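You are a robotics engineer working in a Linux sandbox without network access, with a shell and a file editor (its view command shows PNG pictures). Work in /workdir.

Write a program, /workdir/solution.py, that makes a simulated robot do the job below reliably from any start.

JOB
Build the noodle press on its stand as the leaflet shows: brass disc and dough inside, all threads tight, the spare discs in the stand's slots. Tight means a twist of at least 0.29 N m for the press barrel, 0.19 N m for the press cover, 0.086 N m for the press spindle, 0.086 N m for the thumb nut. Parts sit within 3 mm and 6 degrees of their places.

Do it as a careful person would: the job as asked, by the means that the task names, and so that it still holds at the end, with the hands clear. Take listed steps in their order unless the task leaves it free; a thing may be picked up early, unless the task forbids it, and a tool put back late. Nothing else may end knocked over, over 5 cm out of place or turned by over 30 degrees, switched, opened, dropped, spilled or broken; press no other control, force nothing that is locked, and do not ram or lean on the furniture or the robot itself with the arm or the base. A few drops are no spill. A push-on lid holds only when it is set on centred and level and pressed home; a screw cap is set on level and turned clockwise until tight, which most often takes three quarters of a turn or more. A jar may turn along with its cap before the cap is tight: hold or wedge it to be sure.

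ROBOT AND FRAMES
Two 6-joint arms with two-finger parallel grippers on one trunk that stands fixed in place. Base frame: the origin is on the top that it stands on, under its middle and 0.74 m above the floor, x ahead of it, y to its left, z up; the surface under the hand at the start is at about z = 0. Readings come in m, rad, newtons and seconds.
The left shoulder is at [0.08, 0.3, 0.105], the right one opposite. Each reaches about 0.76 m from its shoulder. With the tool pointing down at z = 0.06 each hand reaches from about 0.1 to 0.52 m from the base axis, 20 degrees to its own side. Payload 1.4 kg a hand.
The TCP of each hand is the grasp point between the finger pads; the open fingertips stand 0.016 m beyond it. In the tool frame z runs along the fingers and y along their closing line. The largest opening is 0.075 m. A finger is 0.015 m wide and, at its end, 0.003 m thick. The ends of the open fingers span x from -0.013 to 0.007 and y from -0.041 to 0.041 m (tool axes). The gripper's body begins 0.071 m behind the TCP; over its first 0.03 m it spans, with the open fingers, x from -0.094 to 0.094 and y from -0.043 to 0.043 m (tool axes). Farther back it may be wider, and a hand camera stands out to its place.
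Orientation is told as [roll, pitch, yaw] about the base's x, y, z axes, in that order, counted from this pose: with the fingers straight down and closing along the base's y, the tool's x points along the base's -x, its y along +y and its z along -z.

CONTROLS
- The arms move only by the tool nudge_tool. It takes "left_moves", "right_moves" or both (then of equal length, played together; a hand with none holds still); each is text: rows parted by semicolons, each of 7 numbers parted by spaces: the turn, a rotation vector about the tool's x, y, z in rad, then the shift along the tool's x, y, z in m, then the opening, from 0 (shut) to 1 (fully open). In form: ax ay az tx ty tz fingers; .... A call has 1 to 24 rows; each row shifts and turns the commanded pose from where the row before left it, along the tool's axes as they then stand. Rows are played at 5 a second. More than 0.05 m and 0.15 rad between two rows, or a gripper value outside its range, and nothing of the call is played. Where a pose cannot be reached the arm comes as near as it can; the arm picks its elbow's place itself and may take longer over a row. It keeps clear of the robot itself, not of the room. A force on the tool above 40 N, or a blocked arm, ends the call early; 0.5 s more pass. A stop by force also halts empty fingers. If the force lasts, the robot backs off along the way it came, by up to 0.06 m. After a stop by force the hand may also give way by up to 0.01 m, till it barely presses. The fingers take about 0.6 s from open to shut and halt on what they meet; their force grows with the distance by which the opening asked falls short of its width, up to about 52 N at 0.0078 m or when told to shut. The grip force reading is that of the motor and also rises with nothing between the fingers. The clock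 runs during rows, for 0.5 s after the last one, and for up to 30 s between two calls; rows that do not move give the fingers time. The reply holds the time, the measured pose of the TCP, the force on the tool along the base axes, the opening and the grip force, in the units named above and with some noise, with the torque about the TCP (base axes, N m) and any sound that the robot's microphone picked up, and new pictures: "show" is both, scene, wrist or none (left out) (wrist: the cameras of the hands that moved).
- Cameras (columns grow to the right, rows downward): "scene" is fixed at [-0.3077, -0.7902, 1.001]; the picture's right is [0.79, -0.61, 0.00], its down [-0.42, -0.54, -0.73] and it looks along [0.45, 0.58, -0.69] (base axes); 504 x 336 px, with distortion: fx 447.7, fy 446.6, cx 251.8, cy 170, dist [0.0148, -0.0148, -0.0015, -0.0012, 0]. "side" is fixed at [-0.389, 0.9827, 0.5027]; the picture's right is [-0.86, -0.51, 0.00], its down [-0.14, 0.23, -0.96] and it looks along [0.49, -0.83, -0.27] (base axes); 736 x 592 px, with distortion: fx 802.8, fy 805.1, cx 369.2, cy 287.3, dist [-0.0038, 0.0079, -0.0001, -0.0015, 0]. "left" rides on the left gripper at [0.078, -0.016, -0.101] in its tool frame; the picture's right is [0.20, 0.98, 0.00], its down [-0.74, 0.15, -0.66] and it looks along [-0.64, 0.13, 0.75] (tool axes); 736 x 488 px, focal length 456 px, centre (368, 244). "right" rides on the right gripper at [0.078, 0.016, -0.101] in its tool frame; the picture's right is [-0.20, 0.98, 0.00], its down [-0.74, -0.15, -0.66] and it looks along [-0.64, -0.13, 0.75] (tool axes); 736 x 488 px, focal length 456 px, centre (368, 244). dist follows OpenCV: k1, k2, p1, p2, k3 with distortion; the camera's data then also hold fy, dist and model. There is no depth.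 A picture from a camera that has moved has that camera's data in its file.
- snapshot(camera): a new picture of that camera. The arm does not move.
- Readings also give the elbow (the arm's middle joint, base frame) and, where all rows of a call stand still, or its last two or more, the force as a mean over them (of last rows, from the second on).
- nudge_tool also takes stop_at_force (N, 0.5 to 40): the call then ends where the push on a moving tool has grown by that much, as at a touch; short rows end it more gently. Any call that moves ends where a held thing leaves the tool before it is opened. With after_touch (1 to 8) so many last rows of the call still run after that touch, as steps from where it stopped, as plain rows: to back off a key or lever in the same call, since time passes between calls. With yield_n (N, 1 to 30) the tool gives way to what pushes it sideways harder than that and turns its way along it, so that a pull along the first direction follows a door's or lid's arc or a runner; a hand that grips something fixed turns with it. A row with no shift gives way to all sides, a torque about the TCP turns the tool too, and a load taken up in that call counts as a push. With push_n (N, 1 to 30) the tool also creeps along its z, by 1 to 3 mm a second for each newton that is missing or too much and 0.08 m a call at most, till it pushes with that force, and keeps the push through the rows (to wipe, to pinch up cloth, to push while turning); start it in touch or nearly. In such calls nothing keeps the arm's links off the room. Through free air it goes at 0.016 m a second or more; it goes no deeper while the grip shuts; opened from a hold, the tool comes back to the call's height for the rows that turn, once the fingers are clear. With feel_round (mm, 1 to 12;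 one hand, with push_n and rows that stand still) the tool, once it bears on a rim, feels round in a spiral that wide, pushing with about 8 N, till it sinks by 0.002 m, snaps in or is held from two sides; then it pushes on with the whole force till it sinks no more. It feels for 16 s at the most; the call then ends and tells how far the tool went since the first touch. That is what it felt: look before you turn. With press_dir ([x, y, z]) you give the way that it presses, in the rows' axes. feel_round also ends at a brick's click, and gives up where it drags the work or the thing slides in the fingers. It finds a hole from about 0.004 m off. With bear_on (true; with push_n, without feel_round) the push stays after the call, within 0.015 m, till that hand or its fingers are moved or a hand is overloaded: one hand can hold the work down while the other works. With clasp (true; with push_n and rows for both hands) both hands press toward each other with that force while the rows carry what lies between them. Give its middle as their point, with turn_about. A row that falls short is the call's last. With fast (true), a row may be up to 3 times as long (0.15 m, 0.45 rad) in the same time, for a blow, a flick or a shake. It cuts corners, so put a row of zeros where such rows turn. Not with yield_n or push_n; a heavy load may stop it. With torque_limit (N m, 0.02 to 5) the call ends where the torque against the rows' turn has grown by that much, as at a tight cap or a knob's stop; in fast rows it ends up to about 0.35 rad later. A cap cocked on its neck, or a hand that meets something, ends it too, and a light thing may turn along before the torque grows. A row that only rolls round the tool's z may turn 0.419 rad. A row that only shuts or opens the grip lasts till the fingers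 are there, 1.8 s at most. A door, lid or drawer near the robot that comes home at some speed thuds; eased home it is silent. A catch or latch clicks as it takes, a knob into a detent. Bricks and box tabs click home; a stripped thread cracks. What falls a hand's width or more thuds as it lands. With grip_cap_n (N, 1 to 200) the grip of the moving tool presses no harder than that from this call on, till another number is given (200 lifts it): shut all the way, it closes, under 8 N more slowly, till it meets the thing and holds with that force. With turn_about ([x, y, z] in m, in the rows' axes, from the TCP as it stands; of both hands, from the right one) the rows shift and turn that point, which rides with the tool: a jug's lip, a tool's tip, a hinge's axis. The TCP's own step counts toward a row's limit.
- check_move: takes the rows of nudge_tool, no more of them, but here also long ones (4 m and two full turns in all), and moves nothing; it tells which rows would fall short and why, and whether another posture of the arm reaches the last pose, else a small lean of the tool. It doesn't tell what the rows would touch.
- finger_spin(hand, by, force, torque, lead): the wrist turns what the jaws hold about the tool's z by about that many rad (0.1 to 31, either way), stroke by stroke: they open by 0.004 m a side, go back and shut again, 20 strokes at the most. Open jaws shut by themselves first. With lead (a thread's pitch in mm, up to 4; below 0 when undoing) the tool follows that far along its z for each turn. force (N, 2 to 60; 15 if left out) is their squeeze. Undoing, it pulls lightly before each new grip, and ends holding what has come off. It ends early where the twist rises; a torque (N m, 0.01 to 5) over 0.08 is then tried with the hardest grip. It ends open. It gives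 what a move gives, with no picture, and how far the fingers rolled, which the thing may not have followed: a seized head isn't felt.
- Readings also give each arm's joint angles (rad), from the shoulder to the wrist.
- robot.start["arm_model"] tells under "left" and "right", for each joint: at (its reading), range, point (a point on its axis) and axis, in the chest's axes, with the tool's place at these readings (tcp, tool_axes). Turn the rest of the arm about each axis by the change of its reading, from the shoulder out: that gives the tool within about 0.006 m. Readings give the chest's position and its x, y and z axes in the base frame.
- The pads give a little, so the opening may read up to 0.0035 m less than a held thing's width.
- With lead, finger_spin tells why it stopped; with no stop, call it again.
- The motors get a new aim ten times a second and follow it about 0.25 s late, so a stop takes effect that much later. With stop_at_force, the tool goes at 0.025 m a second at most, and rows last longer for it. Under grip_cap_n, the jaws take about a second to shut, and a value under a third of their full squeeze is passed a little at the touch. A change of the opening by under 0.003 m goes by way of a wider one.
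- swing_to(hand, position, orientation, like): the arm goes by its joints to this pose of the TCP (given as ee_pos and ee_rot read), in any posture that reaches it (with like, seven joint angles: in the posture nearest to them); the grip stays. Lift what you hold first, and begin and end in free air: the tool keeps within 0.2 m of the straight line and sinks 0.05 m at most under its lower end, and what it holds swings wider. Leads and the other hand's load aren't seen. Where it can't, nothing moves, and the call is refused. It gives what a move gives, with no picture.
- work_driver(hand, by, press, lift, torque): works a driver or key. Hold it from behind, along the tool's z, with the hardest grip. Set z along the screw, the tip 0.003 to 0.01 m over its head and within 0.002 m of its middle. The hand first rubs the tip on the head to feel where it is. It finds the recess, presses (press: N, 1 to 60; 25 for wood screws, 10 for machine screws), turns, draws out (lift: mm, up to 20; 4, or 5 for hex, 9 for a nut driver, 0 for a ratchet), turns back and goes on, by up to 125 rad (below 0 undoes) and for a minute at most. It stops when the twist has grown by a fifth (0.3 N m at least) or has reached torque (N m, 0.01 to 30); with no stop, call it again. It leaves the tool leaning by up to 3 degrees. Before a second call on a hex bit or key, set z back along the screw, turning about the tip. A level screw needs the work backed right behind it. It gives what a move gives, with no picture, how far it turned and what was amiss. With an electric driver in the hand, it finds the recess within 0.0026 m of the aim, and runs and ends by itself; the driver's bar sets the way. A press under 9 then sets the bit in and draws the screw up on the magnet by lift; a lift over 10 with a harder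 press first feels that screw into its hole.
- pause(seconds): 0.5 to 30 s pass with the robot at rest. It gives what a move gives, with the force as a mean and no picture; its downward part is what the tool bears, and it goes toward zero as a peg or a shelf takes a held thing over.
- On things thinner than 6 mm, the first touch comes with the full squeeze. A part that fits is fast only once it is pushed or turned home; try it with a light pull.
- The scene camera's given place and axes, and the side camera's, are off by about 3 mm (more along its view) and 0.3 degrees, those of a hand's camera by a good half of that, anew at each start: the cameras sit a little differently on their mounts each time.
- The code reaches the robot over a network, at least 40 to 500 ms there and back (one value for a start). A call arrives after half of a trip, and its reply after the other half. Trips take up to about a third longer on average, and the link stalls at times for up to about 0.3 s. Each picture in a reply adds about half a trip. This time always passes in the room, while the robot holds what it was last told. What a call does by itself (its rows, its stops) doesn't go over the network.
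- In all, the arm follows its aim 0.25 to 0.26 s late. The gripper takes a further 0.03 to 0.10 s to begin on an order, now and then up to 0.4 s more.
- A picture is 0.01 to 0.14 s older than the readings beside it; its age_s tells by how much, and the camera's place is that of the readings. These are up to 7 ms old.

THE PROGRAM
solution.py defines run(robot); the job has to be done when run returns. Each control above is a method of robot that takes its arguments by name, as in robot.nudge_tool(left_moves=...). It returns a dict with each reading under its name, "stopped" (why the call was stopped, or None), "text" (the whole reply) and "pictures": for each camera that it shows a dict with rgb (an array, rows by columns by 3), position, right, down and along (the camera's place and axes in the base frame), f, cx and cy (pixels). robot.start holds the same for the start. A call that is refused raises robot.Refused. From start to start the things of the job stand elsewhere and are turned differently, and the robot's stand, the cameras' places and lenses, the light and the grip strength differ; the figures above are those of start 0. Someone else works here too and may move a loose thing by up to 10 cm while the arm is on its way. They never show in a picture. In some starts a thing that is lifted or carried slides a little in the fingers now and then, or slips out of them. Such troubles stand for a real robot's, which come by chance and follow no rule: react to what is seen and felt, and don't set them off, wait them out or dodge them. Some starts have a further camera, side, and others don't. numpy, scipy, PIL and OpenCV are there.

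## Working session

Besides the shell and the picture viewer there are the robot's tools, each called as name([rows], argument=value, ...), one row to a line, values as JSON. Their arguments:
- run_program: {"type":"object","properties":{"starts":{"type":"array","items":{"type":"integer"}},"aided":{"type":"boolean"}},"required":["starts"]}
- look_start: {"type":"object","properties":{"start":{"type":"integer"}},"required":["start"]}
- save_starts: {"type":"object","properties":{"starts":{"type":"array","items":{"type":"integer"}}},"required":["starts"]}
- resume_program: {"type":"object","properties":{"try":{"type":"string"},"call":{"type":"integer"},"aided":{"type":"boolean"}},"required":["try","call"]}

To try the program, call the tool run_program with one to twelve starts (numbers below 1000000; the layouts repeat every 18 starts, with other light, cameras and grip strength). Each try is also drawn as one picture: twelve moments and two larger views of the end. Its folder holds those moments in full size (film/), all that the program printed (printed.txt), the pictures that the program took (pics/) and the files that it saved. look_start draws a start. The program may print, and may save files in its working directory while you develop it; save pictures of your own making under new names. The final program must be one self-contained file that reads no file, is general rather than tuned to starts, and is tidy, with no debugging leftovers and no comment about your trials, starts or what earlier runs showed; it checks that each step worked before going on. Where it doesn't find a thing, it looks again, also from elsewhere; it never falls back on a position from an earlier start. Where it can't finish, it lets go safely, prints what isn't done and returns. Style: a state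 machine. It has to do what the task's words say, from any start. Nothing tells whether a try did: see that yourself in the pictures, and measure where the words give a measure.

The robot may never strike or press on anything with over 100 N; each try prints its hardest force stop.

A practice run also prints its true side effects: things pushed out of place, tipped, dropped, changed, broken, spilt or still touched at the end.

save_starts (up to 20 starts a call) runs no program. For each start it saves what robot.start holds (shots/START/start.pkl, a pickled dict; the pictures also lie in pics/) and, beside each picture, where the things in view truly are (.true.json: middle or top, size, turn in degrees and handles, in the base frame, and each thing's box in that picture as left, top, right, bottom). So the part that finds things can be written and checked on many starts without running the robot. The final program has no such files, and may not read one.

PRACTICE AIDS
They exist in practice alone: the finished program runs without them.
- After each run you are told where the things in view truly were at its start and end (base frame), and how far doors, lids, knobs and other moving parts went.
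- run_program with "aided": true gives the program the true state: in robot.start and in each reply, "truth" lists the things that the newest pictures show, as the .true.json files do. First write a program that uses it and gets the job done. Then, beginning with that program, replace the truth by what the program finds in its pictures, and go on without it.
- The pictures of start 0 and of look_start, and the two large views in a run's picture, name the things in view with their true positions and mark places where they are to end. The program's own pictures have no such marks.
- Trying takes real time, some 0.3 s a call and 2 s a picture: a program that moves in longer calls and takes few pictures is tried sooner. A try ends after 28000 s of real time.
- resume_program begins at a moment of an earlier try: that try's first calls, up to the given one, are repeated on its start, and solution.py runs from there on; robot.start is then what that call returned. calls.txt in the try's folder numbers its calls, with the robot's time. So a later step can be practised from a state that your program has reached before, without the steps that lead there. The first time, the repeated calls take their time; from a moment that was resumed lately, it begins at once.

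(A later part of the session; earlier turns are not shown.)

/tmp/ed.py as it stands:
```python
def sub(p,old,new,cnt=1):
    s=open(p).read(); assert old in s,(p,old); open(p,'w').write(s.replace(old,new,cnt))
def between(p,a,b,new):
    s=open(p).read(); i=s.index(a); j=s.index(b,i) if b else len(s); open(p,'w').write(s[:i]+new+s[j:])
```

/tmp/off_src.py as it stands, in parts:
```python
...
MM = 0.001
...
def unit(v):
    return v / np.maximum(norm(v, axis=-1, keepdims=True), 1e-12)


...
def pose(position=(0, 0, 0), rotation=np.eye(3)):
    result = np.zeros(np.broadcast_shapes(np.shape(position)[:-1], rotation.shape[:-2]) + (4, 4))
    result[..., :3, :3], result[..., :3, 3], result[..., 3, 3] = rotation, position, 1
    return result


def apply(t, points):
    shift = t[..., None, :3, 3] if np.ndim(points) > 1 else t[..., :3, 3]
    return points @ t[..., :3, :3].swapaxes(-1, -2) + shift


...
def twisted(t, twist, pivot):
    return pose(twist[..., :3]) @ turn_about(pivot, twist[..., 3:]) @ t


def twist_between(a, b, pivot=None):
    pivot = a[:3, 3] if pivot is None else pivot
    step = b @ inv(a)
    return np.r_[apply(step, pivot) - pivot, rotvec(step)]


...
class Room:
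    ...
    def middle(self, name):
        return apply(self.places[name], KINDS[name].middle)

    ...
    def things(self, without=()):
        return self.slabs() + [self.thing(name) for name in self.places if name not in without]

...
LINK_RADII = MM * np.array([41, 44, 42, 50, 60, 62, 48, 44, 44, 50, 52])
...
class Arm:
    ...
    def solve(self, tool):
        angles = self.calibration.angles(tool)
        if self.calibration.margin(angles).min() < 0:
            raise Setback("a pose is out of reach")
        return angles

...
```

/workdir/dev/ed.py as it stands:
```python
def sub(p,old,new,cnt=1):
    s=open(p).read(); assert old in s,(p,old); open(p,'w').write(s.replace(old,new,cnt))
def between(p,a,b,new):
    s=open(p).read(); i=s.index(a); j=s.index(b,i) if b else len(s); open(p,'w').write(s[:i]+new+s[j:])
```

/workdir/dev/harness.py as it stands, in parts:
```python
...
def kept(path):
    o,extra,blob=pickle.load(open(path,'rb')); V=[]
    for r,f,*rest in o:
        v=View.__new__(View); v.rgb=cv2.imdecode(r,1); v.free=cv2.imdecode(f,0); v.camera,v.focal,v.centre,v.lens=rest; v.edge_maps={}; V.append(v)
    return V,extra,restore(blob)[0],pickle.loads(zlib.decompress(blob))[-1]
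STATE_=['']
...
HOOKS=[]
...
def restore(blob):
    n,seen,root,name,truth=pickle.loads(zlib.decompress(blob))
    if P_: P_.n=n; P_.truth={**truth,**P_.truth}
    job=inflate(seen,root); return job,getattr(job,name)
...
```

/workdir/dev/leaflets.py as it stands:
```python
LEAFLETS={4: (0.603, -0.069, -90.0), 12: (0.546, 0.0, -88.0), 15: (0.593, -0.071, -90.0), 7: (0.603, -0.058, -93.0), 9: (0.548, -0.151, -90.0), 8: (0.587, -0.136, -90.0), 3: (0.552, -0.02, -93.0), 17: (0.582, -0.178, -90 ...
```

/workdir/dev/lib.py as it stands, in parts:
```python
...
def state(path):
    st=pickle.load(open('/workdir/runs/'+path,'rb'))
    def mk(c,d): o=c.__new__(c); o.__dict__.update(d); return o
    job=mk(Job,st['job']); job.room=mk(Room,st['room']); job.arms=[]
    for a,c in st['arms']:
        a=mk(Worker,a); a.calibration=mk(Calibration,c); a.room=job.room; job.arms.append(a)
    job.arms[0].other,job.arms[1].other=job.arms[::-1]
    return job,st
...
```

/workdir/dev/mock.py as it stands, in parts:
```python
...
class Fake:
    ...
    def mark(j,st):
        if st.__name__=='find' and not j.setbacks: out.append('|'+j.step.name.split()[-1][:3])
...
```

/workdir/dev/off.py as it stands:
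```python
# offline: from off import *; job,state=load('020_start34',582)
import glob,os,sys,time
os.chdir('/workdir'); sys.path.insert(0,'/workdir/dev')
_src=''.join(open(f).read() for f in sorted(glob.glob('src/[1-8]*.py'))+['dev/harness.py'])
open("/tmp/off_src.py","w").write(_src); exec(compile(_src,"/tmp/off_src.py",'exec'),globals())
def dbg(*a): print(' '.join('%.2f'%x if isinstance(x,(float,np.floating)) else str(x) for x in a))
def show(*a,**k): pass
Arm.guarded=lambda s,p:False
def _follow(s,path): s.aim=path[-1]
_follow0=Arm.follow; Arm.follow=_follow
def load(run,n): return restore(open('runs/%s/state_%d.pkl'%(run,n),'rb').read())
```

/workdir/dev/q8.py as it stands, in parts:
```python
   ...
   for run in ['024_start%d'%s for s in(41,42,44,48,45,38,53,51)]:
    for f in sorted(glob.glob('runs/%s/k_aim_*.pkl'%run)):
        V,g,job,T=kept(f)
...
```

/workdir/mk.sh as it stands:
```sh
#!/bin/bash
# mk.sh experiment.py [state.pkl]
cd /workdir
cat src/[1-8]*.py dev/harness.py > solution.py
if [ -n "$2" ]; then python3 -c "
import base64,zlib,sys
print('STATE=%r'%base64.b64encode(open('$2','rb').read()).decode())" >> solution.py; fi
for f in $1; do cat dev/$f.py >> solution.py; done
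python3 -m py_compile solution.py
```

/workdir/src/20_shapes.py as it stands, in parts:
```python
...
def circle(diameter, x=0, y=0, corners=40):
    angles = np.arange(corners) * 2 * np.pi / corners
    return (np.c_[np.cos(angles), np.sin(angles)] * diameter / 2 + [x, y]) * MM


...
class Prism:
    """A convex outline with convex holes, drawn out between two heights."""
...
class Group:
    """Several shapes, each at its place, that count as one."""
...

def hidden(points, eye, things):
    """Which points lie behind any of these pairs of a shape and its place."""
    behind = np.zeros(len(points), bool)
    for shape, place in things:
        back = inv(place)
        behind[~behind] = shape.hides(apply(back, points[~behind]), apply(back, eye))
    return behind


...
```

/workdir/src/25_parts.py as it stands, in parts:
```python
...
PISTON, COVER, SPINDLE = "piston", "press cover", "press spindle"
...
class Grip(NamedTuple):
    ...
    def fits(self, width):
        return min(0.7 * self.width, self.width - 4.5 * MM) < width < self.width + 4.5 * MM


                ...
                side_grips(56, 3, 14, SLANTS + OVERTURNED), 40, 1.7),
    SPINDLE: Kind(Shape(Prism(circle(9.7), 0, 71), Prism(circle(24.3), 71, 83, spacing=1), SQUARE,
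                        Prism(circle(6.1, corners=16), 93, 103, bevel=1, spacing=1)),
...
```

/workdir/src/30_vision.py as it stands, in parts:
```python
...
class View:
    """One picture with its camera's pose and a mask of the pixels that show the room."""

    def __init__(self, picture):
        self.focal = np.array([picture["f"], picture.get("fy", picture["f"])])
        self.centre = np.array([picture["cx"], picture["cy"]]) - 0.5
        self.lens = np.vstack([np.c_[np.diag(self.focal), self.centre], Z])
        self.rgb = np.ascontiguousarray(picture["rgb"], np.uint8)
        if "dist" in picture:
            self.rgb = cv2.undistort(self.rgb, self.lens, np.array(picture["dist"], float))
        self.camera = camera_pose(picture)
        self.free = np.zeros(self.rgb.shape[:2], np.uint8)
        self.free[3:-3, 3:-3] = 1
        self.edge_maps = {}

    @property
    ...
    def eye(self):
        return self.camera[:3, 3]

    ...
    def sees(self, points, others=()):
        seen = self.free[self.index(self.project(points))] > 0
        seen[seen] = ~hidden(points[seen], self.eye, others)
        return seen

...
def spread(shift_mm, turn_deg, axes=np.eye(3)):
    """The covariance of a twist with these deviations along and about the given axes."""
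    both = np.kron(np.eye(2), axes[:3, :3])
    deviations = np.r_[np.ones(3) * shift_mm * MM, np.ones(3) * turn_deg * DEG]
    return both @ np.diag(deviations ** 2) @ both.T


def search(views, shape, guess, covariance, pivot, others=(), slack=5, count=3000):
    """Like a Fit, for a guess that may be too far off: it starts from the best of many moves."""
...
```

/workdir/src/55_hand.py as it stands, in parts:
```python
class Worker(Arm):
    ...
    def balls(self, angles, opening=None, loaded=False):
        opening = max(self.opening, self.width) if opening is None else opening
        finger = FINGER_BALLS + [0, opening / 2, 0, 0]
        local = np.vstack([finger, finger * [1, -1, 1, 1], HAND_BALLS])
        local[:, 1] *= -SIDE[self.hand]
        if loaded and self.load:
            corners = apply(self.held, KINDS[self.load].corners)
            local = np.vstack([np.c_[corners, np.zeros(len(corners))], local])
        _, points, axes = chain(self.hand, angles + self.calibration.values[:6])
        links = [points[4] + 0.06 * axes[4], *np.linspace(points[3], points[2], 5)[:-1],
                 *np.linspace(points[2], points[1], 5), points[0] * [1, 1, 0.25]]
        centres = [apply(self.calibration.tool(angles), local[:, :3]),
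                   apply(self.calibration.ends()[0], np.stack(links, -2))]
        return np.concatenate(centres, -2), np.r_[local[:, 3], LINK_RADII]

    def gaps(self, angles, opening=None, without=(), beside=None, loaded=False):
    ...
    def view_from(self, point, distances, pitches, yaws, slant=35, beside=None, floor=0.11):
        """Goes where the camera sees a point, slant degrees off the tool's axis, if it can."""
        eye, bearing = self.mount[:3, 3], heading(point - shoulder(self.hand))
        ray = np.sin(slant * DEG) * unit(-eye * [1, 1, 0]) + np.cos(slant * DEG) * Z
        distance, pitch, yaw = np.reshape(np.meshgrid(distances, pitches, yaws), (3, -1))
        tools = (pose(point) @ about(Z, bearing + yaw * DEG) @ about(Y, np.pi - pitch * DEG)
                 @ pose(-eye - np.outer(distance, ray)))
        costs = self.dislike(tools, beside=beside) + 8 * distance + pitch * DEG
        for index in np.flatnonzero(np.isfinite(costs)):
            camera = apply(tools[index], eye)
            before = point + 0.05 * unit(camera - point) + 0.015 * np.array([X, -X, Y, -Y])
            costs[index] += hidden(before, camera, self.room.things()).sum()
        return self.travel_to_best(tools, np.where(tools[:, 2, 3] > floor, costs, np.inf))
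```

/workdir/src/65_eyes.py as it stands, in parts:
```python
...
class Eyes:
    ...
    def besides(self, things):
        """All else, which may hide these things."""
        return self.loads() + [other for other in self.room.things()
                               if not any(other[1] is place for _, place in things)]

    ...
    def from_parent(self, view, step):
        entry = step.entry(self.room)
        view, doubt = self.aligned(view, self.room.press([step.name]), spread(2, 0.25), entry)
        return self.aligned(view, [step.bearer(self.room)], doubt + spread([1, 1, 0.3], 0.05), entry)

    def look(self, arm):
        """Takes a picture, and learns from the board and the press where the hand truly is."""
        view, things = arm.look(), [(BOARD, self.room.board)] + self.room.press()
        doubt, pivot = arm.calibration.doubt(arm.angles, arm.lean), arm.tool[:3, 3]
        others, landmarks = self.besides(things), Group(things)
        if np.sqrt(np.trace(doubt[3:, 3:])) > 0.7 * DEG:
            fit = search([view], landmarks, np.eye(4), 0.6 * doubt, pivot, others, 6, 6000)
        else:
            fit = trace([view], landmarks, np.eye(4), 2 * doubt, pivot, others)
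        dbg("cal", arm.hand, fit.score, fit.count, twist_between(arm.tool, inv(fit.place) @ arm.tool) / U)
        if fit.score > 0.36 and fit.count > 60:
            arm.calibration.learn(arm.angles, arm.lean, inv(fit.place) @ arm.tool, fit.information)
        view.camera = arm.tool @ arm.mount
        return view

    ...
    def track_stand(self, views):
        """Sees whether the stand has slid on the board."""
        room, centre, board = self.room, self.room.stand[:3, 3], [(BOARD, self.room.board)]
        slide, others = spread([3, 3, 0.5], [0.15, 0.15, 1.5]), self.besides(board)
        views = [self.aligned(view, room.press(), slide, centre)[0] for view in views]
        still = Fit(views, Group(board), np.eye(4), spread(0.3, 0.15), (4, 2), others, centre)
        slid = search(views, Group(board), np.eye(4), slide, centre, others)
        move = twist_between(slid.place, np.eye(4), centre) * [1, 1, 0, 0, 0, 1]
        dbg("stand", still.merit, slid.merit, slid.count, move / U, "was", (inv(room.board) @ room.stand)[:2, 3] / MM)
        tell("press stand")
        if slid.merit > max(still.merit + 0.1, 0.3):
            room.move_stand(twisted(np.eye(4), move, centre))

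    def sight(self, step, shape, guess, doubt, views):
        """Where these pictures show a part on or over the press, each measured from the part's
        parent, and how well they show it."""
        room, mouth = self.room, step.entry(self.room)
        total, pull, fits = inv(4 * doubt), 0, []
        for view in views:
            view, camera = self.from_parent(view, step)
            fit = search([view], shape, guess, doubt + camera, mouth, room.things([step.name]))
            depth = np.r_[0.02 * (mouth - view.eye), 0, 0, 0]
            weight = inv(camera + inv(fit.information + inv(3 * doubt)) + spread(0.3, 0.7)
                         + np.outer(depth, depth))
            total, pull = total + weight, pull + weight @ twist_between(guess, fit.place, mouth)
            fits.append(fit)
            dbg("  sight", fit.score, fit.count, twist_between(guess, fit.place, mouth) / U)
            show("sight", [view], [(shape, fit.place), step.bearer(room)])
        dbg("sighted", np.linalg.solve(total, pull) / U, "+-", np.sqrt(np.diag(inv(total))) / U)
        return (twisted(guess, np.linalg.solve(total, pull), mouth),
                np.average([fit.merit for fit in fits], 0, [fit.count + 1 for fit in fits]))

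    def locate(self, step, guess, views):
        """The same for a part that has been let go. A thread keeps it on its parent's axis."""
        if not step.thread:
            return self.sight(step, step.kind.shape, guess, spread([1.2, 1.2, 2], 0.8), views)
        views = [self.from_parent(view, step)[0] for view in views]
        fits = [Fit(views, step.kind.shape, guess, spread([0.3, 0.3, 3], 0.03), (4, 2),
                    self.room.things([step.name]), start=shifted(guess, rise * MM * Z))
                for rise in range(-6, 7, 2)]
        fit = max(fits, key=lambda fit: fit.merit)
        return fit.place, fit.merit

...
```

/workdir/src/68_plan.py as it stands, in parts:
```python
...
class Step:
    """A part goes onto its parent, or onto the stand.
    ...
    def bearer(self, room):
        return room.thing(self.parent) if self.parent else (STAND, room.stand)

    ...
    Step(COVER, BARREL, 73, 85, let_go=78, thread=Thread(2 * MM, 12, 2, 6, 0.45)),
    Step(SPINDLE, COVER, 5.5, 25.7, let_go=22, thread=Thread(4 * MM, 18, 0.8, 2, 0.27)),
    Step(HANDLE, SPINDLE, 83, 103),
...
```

View /workdir/v/a.png

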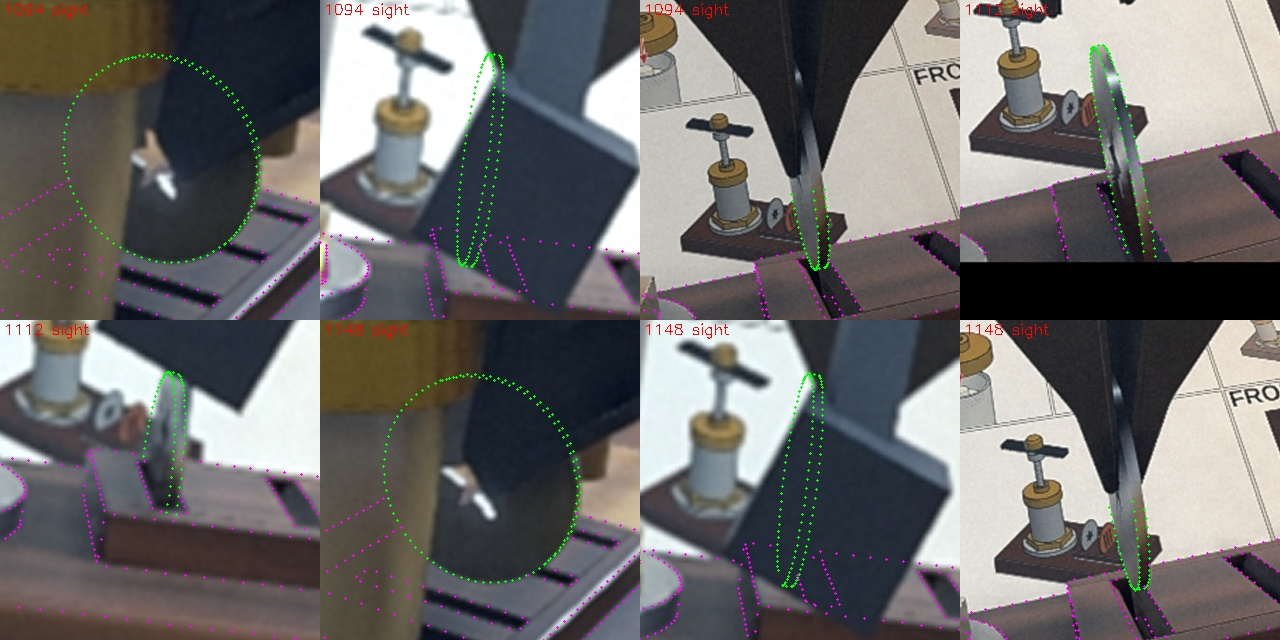

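```bash
cd /workdir/dev; export OMP_NUM_THREADS=1 OPENBLAS_NUM_THREADS=1; python3 - <<'EOF'
from ed import *
sub('../src/20_shapes.py','''def hidden(points, eye, things):''','''class Balls(NamedTuple):
    centres: np.ndarray
    radii: np.ndarray

    def hides(self, points, eye):
        rays, offsets = unit(eye - points)[:, None], self.centres - points[:, None]
        along = np.clip((offsets * rays).sum(2), 0, norm(eye - points, axis=1)[:, None])
        return (norm(offsets - along[..., None] * rays, axis=2) < self.radii + 2 * MM).any(1)


def hidden(points, eye, things):''')
p='../src/30_vision.py'
sub(p,'''    """One picture with its camera's pose and a mask of the pixels that show the room."""''','''    """One picture with its camera's pose, a mask of the pixels that show the room, and what stood
    in the way as it was taken."""''')
sub(p,'''        self.edge_maps = {}
''','''        self.edge_maps, self.blockers = {}, []
''')
sub(p,'''self.eye, others)
        return seen''','''self.eye, [*others, *self.blockers])
        return seen''')
p='../src/55_hand.py'
sub(p,'''        return np.concatenate(centres, -2), np.r_[local[:, 3], LINK_RADII]
''','''        return Balls(np.concatenate(centres, -2), np.r_[local[:, 3], LINK_RADII])

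    def body(self):
        return self.balls(self.angles, self.width), np.eye(4)
''')
sub(p,'''        for index in np.flatnonzero(np.isfinite(costs)):''','''        things = [*self.room.things(), self.other.body()]
        for index in np.flatnonzero(np.isfinite(costs)):''')
sub(p,'''hidden(before, camera, self.room.things()).sum()''','''hidden(before, camera, things).sum()''')
p='../src/65_eyes.py'
sub(p,'''        others, landmarks = self.besides(things), Group(things)
''','''        others, landmarks, view.blockers = self.besides(things), Group(things), [arm.other.body()]
''')
between(p,'''        total, pull, fits = inv(4 * doubt), 0, []''','''    def locate(''','''        fits, twists, weights, trusts = [], [], [], []
        for view in views:
            view, camera = self.from_parent(view, step)
            fit = search([view], shape, guess, doubt + camera, mouth, room.things([step.name]))
            twist, depth = twist_between(guess, fit.place, mouth), np.r_[mouth - view.eye, 0, 0, 0]
            fits.append(fit)
            twists.append(twist)
            weights.append(inv(camera + inv(fit.information + inv(3 * doubt)) + spread(0.3, 0.7)
                               + np.outer(depth, depth) * 0.02 ** 2))
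            trusts.append(np.clip(fit.score - 0.27 - twist @ inv(doubt + camera) @ twist / 300,
                                  0.001, 0.15))
            dbg("  sight", fit.score, fit.count, twist / U, trusts[-1])
            show("sight", [view], [(shape, fit.place), step.bearer(room)])
        weights = [weight * trust / max(trusts) for weight, trust in zip(weights, trusts)]
        twist = np.linalg.solve(inv(4 * doubt) + sum(weights), sum(map(np.dot, weights, twists)))
        dbg("sighted", twist / U)
        return (twisted(guess, twist, mouth),
                np.average([fit.merit for fit in fits], 0, [fit.count + 1 for fit in fits]))

''')
sub('../src/68_plan.py','Step(SPINDLE, COVER, 5.5,','Step(SPINDLE, COVER, 4.5,')
sub('../src/25_parts.py','Prism(circle(9.7), 0, 71)','Prism(circle(9.7), 1, 71)')
sub('harness.py','''    return V,extra,restore(blob)[0],''','''    job=restore(blob)[0]
    for v in V: v.blockers=[max(job.arms,key=lambda a:norm(apply(a.tool,a.mount[:3,3])-v.eye)*(1 if a is job.arm else 0.001)).body()] if job.arm else []
    return V,extra,job,''')
EOF
cat > k9.py <<'EOF'
from k1 import *
import off,re
G=[]; off.dbg=lambda *a:G.append(a); off.tell=lambda *a:0
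R=[]
for f in sorted(glob.glob('runs/%s/k_aim_*.pkl'%sys.argv[2]))[int(sys.argv[1])::2]:
    V,g,job,T=kept(f); st=job.step; room=job.room; del G[:]
    seen,m=job.eyes.sight(st,st.kind.pinched,g,spread(1.6,0.3),V)
    if st.parent: rel=np.subtract(T[st.name]['centre'],T[st.parent]['centre']); ref=room.middle(st.parent)
    else: rel=np.subtract(T[st.name]['centre'],T['press stand']['centre']); ref=apply(room.stand,np.array([0,-45,-7.5])*MM)
    R.append((f,st.name,(apply(seen,st.kind.middle)-ref-rel)/MM,(apply(g,st.kind.middle)-ref-rel)/MM,[a[1:] for a in G if a[0]=='  sight']))
pickle.dump(R,open('/tmp/k9_%s.pkl'%sys.argv[1],'wb'))
EOF
cat > k10.py <<'EOF'
import pickle,numpy as np
np.set_printoptions(precision=1,suppress=True,linewidth=200)
R=sum((pickle.load(open('/tmp/k9_%d.pkl'%k,'rb')) for k in(0,1)),[])
for n in dict.fromkeys(r[1] for r in R):
    E=np.array([r[2] for r in R if r[1]==n]); E0=np.array([r[3] for r in R if r[1]==n]); print('%-15s'%n,len(E),'mean',E.mean(0),'sd',E.std(0),'max',np.abs(E).max(0),' before sd',E0.std(0))
for r in R:
    if np.hypot(*r[2][:2])>1.8: print(r[0][5:],r[1],r[2],r[3],['%.2f %d %s'%(s[0],s[1],s[2][:3]) for s in r[4]])
EOF
time (python3 k9.py 0 '02[34]_*' & python3 k9.py 1 '02[34]_*'; wait); python3 k10.py
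```

```text
steel disc      8 mean [0.2 0.1 0.5] sd [0.7 0.7 0.2] max [1.3 1.1 0.8]  before sd [2.3 1.1 1.1]
copper disc     4 mean [0.2 0.1 0.6] sd [0.3 0.5 0.4] max [0.6 0.8 1.2]  before sd [0.8 0.9 0.5]
brass disc      17 mean [0.1 0.2 0.3] sd [0.5 0.3 0.3] max [0.8 0.7 0.7]  before sd [0.6 0.8 0.4]
dough roll      9 mean [-0.3 -0.1 -0.3] sd [1.6 0.3 0.5] max [4.7 0.5 1.3]  before sd [3.1 2.2 1.1]
press cover     8 mean [-4.  -3.4  0.3] sd [11.   8.6  1.3] max [33.1 26.1  3.6]  before sd [10.3  9.1  1.7]
cross handle    9 mean [-0.3  0.2  1.9] sd [0.8 0.7 0.5] max [2.3 1.7 2.9]  before sd [1.6 1.6 0.5]
six-sided ring  16 mean [ 0.3 -0.2  0.3] sd [0.2 0.3 0.3] max [0.7 0.7 1.1]  before sd [0.6 0.5 0.7]
thumb nut       9 mean [-2.8 -2.2  2.3] sd [3.7 2.3 2.1] max [10.3  5.9  6.8]  before sd [5.6 4.2 3.1]
press barrel    16 mean [ 0.4 -0.  -0.1] sd [0.4 0.4 0.4] max [1.3 0.8 1.1]  before sd [1.3 0.8 1.1]
piston          12 mean [-2.8 -3.2  0.3] sd [8.1 9.6 1.9] max [29.4 34.8  3.9]  before sd [9.1 8.1 2.8]
press spindle   7 mean [ 0.6 -0.2 -0.4] sd [0.5 0.3 0.9] max [1.3 0.8 2.1]  before sd [0.6 0.7 0.6]
black disc      4 mean [-0.2  0.1  0.4] sd [0.7 0.3 0.1] max [1.3 0.5 0.6]  before sd [1.5 0.7 0.4]
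023_start21/k_aim_846.pkl thumb nut [-8.  -4.   6.8] [-13.4  -6.4   8.5] ['0.36 116 [-1.3  0.1 -1.5]', '0.22 113 [ 8.1 -2.5 -2.2]', '0.42 79 [2.5 1.5 0.4]']
023_start21/k_aim_981.pkl thumb nut [-3.4 -3.9  1.5] [-8.7 -7.6  0.9] ['0.50 97 [-1.7  3.1  2.3]', '0.44 75 [6.3 3.2 1.9]', '0.43 100 [ 4.9  2.2 -0.5]']
023_start28/k_aim_497.pkl piston [-29.4 -34.8   3.9] [-32.9 -28.9   5.2] ['0.43 170 [0.8 1.1 0.6]', '0.37 149 [-0.9 -4.5 -2.2]', '0.17 97 [ 4.9 -3.   6.2]']
023_start34/k_aim_349.pkl piston [-1.9 -1.3  2.7] [-2.8 -1.9  4. ] ['0.50 160 [ 0.3  1.1 -2. ]', '0.41 155 [ 2.   0.9 -0.6]', '0.61 131 [ 1.8  0.8 -1.7]']
023_start34/k_aim_473.pkl piston [-1.6 -2.2  1.4] [0.2 0.7 3.4] ['0.48 164 [-3.8 -0.2  0.6]', '0.39 158 [ 1.3 -0.2 -0.7]', '0.60 132 [-0.7 -3.1 -4.9]']
023_start18/k_aim_893.pkl thumb nut [-1.5 -1.3  1.9] [-2.3  1.4  0.3] ['0.48 95 [-0.5 -1.9  1.8]', '0.44 92 [ 1.  -2.   1.6]', '0.53 79 [ 1.4 -2.6  1.5]']
023_start21/k_aim_1059.pkl thumb nut [-3.  -5.9  1.3] [-4.7 -7.9 -0. ] ['0.34 89 [-0.4  2.6  1.4]', '0.39 77 [ 1.4 -0.1  3.2]', '0.47 112 [4.8 2.  0.3]']
023_start21/k_aim_911.pkl thumb nut [-10.3  -4.7   5.4] [-11.4  -8.1   6.4] ['0.38 105 [-1.6  2.4 -0.5]', '0.18 87 [ 7.8  0.1 -0.7]', '0.27 113 [ 1.5  0.6 -0.3]']
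023_start28/k_aim_545.pkl press cover [-33.1 -26.1   3.6] [-31.1 -27.7   4.9] ['0.49 267 [-0.7 -1.6 -1.1]', '0.43 168 [-3.   1.  -3.6]', '0.40 265 [-1.2  3.4 -2.3]']
023_start34/k_aim_411.pkl piston [-1.7  0.8  2.8] [-0.8  0.1  4. ] ['0.50 162 [-0.5  0.2 -1.9]', '0.41 160 [ 1.3 -0.  -0.8]', '0.22 111 [ 1.5 -0.4  0.6]']
023_start35/k_aim_295.pkl dough roll [-4.7 -0.2 -0.8] [-4.9  0.3  1.1] ['0.41 85 [-2.1  0.7 -3.3]', '0.28 90 [ 5.7  0.8 -0.8]', '0.51 70 [ 0.4 -1.2 -0.4]']
023_start47/k_aim_780.pkl cross handle [-2.3 -0.3  2.9] [ 3.8  0.6 -0.2] ['0.57 178 [-1.1 -9.2  1.4]', '0.42 171 [-0.  -3.6  1.7]', '0.39 134 [-1.7  0.2  1.7]']
real	1m7.746s
user	2m8.453s
sys	0m0.324s
```

```bash
cd /workdir/dev; export OMP_NUM_THREADS=1 OPENBLAS_NUM_THREADS=1; cat mock.py | cut -c1-260
```

```text
# dry run of the whole state machine with a kinematic robot and no vision: mock.py "layouts" seed
import off,sys
from off import *
sys.path.insert(0,'/workdir'); import tools_truth
Arm.send=off._send; Arm.follow=off._follow0
from leaflets import LEAFLETS
def leaflet(lay,board):
    x,y,a=LEAFLETS.get(lay,(board[0,3]+0.26,board[1,3],-90)); return [pose([x,y,0])@about(Z,(a+90)*DEG)@pose([-0.104,0,0])@LEAFLET_LEAN]
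class Fake:
    class Refused(Exception): pass
    def __init__(s):
        s.start=pickle.load(open('shots/0/start.pkl','rb')); s.r=dict(s.start); s.t=0; s.n=0; s.job=None
    def nudge_tool(s,grip_cap_n=None,fast=False,torque_limit=None,**m):
        (k,rows),=m.items(); h=k.split('_')[0]; arm=[a for a in s.job.arms if a.hand==h][0]; job=s.job
        rows=rows.split(';'); assert len(rows)<=24; s.t+=0.2*len(rows)+0.8; s.n+=1
        t=chain(h,arm.aim)[0]; s.r=dict(s.r); s.r[h+'_ee_pos']=t[:3,3]; s.r[h+'_ee_rot']=Rotation.from_matrix(t[:3,:3]@FINGERS_DOWN).as_euler('xyz')
        s.r[h+'_grip_width']=arm.opening or (job.grip.width if job.grip else 0); s.r[h+'_torque']=[0,0,1]; s.r['text']=''
        s.r['stopped']='torque' if torque_limit and job.placed and job.turns>(job.step.let_go-job.step.seat)/job.step.thread.lead-0.3 else None
        return s.r
def dry(lay,seed,verbose=False):
    rng=np.random.default_rng(seed*100+lay); T={t['name']:t for t in tools_truth.truth(lay)}; out=[]
    board=pose(np.array(T[BRASS]['centre'])*[1,1,0]-[.01,.165,0]); R=Fake(); job=R.job=Job(R)
    def log(*a):
        if verbose: print(*a)
        if a[0]=='grasp': out.append('%s%d/%.0f'%(a[1][0],a[5],a[7]))
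        if a[0]=='stroke' and isinstance(a[2],str): out.append('S%s%d,%d/%.0f'%(a[2][0],a[4],a[5],a[1]))
        if a[0]=='way' and (a[1]<20 or a[2]): out.append('w%d%s'%(a[1],'~'*a[2]))
        if a[0]=='SETBACK': out.append('!!'+str(a[1]))
    off.dbg=log; off.tell=off.keep=lambda *a:0
    def mark(j,st):
        if st.__name__=='find' and not j.setbacks: out.append('|'+j.step.name.split()[-1][:3])
    off.mark=mark; off.print=lambda *a:0
    job.room=Room(board); job.eyes=E=Eyes(job.room,job.arms)
    for a in job.arms: a.room=job.room; a.calibration.values[:6]=rng.normal(0,0.025,6); a.aim=a.solve(a.parked); a.send([a.aim])
    def seek():
        job.room.leaflets=leaflet(lay,board)
        for n in list(job.room.lost):
            t=T[n]; job.room.put(n,pose(t['centre'])@about(Z,t['yaw']*DEG)@about(X,t['tilt']*DEG)@pose(-KINDS[n].middle))
    def square(arm):
        place=job.room.places[SPINDLE]; top=apply(place,SQUARE.high*Z)
        out.append('sq%d'%len(E.square_views(arm,top))); job.room.put(SPINDLE,place@about(Z,rng.uniform(0,1.57)))
    w=job.watch
    def watch(tools,sides):
        v=w(tools,sides)
        if len(v)<len(sides): out.append('W%d'%len(v))
        return v
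    job.watch=watch
    E.seek_lost=seek; E.look=E.refit=E.track_stand=lambda *a:None; E.see_load=E.seated=lambda *a:1; E.sight=lambda st,sh,g,d,v:(g,.5); E.see_square=square
    t=time.time(); job.run(job.choose_step)
    print(lay,len(job.room.mounted),' '.join(out),'%.0fs cpu%.0f'%(R.t,time.time()-t),flush=True)
if __name__=='__main__':
    for lay in eval(sys.argv[1]): dry(lay,int(sys.argv[2]),len(sys.argv)>3)
```

```bash
cd /workdir/dev; export OMP_NUM_THREADS=1 OPENBLAS_NUM_THREADS=1; python3 - <<'EOF'
from ed import *
p='mock.py'
sub(p,"""@pose(-KINDS[n].middle))
""","""@pose(-KINDS[n].middle))
        pl=job.room.places[BARREL]
        if abs(pl[2,2])<.5 and (pl[1,2]<0)!=R.wrong: job.room.put(BARREL,pl@KINDS[BARREL].over)
""")
sub(p,"s.t=0; s.n=0; s.job=None","s.t=0; s.n=0; s.job=None; s.wrong='FLIP' in os.environ")
sub(p,"""        return s.r
""","""        s.r[h+'_grasp_force']=10
        if s.wrong: s.r['stopped']=None; s.r[h+'_torque']=[0,0,0]
        return s.r
""")
sub(p,"""    def mark(j,st):
""","""    def mark(j,st):
        if st.__name__=='start_over': R.wrong=False
""")
sub(p,"E.see_square=square","E.see_square=square; E.locate=lambda st,g,v:(g,.5)")
EOF
(timeout 560 python3 mock.py "[5,6,8,12,14]" 1 > o1 2>&1 & FLIP=1 timeout 560 python3 mock.py "[5,6,8,12]" 1 > o2 2>&1; wait); cut -c1-420 o1 o2
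```

```text
Traceback (most recent call last):
  File "/workdir/dev/mock.py", line 57, in <module>
    for lay in eval(sys.argv[1]): dry(lay,int(sys.argv[2]),len(sys.argv)>3)
                                  ~~~^^^^^^^^^^^^^^^^^^^^^^^^^^^^^^^^^^^^^^
  File "/workdir/dev/mock.py", line 54, in dry
    t=time.time(); job.run(job.choose_step)
                   ~~~~~~~^^^^^^^^^^^^^^^^^
  File "/tmp/off_src.py", line 1832, in run
    state = state()
  File "/tmp/off_src.py", line 1916, in aim
    views = self.watch(turn_about(step.entry(room), turns) @ goal, BOTH_SIDES)
  File "/workdir/dev/mock.py", line 49, in watch
    v=w(tools,sides)
  File "/tmp/off_src.py", line 2115, in watch
    if arm.other.view_from(point, (0.25, 0.28, 0.32, 0.37), (15, 25, 35, 45), yaws,
       ~~~~~~~~~~~~~~~~~~~^^^^^^^^^^^^^^^^^^^^^^^^^^^^^^^^^^^^^^^^^^^^^^^^^^^^^^^^^
  File "/tmp/off_src.py", line 1254, in view_from
    return self.travel_to_best(tools, np.where(tools[:, 2, 3] > floor, costs, np.inf))
           ~~~~~~~~~~~~~~~~~~~^^^^^^^^^^^^^^^^^^^^^^^^^^^^^^^^^^^^^^^^^^^^^^^^^^^^^^^^
  File "/tmp/off_src.py", line 1208, in travel_to_best
    path = self.way_to(self.solve(tools[index]))
  File "/tmp/off_src.py", line 1194, in way_to
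    for path in islice(self.clear_ways(goal), 12):
                ~~~~~~^^^^^^^^^^^^^^^^^^^^^^^^^^^
  File "/tmp/off_src.py", line 1185, in clear_ways
    dbg("way", berth / MM, wanted < 0.025, len(path))
    ~~~^^^^^^^^^^^^^^^^^^^^^^^^^^^^^^^^^^^^^^^^^^^^^^
  File "/workdir/dev/mock.py", line 29, in log
    if a[0]=='way' and (a[1]<20 or a[2]): out.append('w%d%s'%(a[1],'~'*a[2]))
                                                                   ~~~^~~~~
TypeError: can't multiply sequence by non-int of type 'numpy.bool'
Traceback (most recent call last):
  File "/workdir/dev/mock.py", line 57, in <module>
    for lay in eval(sys.argv[1]): dry(lay,int(sys.argv[2]),len(sys.argv)>3)
                                  ~~~^^^^^^^^^^^^^^^^^^^^^^^^^^^^^^^^^^^^^^
  File "/workdir/dev/mock.py", line 54, in dry
    t=time.time(); job.run(job.choose_step)
                   ~~~~~~~^^^^^^^^^^^^^^^^^
  File "/tmp/off_src.py", line 1832, in run
    state = state()
  File "/tmp/off_src.py", line 1916, in aim
    views = self.watch(turn_about(step.entry(room), turns) @ goal, BOTH_SIDES)
  File "/workdir/dev/mock.py", line 49, in watch
    v=w(tools,sides)
  File "/tmp/off_src.py", line 2115, in watch
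    if arm.other.view_from(point, (0.25, 0.28, 0.32, 0.37), (15, 25, 35, 45), yaws,
       ~~~~~~~~~~~~~~~~~~~^^^^^^^^^^^^^^^^^^^^^^^^^^^^^^^^^^^^^^^^^^^^^^^^^^^^^^^^^
  File "/tmp/off_src.py", line 1254, in view_from
    return self.travel_to_best(tools, np.where(tools[:, 2, 3] > floor, costs, np.inf))
           ~~~~~~~~~~~~~~~~~~~^^^^^^^^^^^^^^^^^^^^^^^^^^^^^^^^^^^^^^^^^^^^^^^^^^^^^^^^
  File "/tmp/off_src.py", line 1208, in travel_to_best
    path = self.way_to(self.solve(tools[index]))
  File "/tmp/off_src.py", line 1194, in way_to
    for path in islice(self.clear_ways(goal), 12):
                ~~~~~~^^^^^^^^^^^^^^^^^^^^^^^^^^^
  File "/tmp/off_src.py", line 1185, in clear_ways
    dbg("way", berth / MM, wanted < 0.025, len(path))
    ~~~^^^^^^^^^^^^^^^^^^^^^^^^^^^^^^^^^^^^^^^^^^^^^^
  File "/workdir/dev/mock.py", line 29, in log
    if a[0]=='way' and (a[1]<20 or a[2]): out.append('w%d%s'%(a[1],'~'*a[2]))
                                                                   ~~~^~~~~
TypeError: can't multiply sequence by non-int of type 'numpy.bool'
```

```bash
cd /workdir/dev; export OMP_NUM_THREADS=1 OPENBLAS_NUM_THREADS=1; sed -i "s/'~'\*a\[2\]/'~'*int(a[2])/" mock.py; (timeout 560 python3 mock.py "[5,6,8,12,14]" 1 > o1 2>&1 & FLIP=1 timeout 560 python3 mock.py "[5,6,8,12]" 1 > o2 2>&1; wait); tail -n 6 o1 o2 | cut -c1-420
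```

```text
==> o1 <==
5 12 |rin r45/2 |dis l15/1 |bar l26/3 w20~ Sl37,140/2 w24~ |rol l29/0 |pis l29/1 |cov r22/2 Sr45,130/2 |spi r37/0 Sl59,119/2 w43~ |han sq3 r37/2 |nut l37/1 Sl59,119/3 |dis r19/1 w24~ |dis r19/1 w40~ w17~ w15~ |dis r24/0 w17~ w23~ 1124s cpu41
6 12 |rin l8/1 |dis l15/1 |bar l36/7 w48~ r22/1 W1 Sl22,130/2 w35~ |rol r37/0 |pis l10/1 |cov r29/1 Sl37,130/2 |spi r45/0 Sl52,110/3 w22~ |han sq3 r45/2 |nut l37/1 Sl52,110/3 |dis l19/1 w54~ |dis l19/1 w31~ w26~ |dis r24/1 w13~ w22~ w19~ w32~ 1182s cpu52
8 12 |rin l16/1 w24~ w23~ |dis r9/1 w42~ |bar r29/5 l26/1 w22~ Sr8,160/2 |rol r45/0 |pis r22/1 |cov r14/1 Sr22,140/2 |spi r29/0 Sr59,119/2 |han sq3 r29/1 |nut r37/1 Sr59,119/3 |dis r24/2 w21~ |dis r19/0 w25~ w33~ |dis r19/0 w28~ 1148s cpu43
12 12 |rin r15/1 |dis l15/1 |bar l26/1 w29~ w19~ Sl22,130/2 |rol l22/0 |pis l22/1 |cov r15/1 Sl30,130/2 |spi r37/0 Sr59,119/2 w38~ |han sq3 r8/7 l37/3 |nut l37/3 Sr59,119/3 |dis l14/1 w17~ w25~ w37~ |dis r19/1 w28~ w22~ w15~ |dis r14/1 w29~ w17~ w38~ w22~ 1197s cpu52
14 12 |rin r22/1 |dis l15/1 |bar l26/1 W1 Sl37,130/2 w51~ |rol l30/0 |pis l21/1 |cov r22/2 Sl45,130/2 |spi r37/0 Sr59,119/2 w37~ |han sq3 r8/6 l37/2 |nut l45/2 Sr59,119/3 |dis r14/2 w18~ |dis r19/1 w32~ w19~ |dis r24/0 w23~ 1165s cpu39

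==> o2 <==
5 12 |rin r45/2 |dis l15/1 |bar l30/1 w20~ Sl37,140/2 w23~ !!the press barrel doesn't take its thread r67/4 r30/1 Sl37,140/2 w29~ |rol l29/0 |pis l29/1 |cov r22/2 Sr45,130/2 |spi r37/0 Sl59,119/2 w43~ |han sq3 r37/2 |nut l37/1 Sl59,119/3 |dis r19/1 w24~ |dis r19/1 w40~ w17~ w15~ |dis r24/0 w17~ w23~ 1396s cpu55
6 12 |rin l8/1 |dis l15/1 |bar l36/4 w48~ Sl22,130/2 w34~ !!the press barrel doesn't take its thread l59/4 l22/1 w23~ Sl22,130/2 w24~ |rol r37/0 |pis l10/1 |cov r29/1 Sl37,130/2 |spi r45/0 Sl52,110/3 w22~ |han sq3 r45/2 |nut l37/1 Sl52,110/3 |dis l19/1 w54~ |dis l19/1 w31~ w26~ |dis r24/1 w13~ w22~ w19~ w32~ 1397s cpu61
8 12 |rin l16/1 w24~ w23~ |dis r9/1 w42~ |bar r45/1 W1 Sr8,160/2 !!the press barrel doesn't take its thread l67/5 r45/1 W1 Sr8,160/2 |rol r45/0 |pis r22/1 |cov r14/1 Sr22,140/2 |spi r29/0 Sr59,119/2 |han sq3 r29/1 |nut r37/1 Sr59,119/3 |dis r24/2 w21~ |dis r19/0 w25~ w33~ |dis r19/0 w28~ 1341s cpu43
12 12 |rin r15/1 |dis l15/1 |bar l30/1 w24~ Sl22,130/2 !!the press barrel doesn't take its thread l67/4 l21/1 w29~ w19~ Sl22,130/2 |rol l22/0 |pis l22/1 |cov r15/1 Sl30,130/2 |spi r37/0 Sr59,119/2 w38~ |han sq3 r8/7 l37/3 |nut l37/3 Sr59,119/3 |dis l14/1 w17~ w25~ w37~ |dis r19/1 w28~ w22~ w15~ |dis r14/1 w29~ w17~ w38~ w22~ 1447s cpu64
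```

```bash
cd /workdir; cat > dev/y5.py <<'EOF'
FLIPPED=[]
def flip_hook(job,state):
    if state.__name__=='pick' and job.step.name==BARREL and not FLIPPED and norm(job.room.middle(BARREL)[:2]-[0.317,0.357])<0.012:
        FLIPPED.append(1); job.room.put(BARREL,job.room.places[BARREL]@job.step.kind.over); dbg('FLIPPED')
HOOKS.append(flip_hook)
EOF
./mk.sh "y1 y3 y5"
```

```text
(no output)
```

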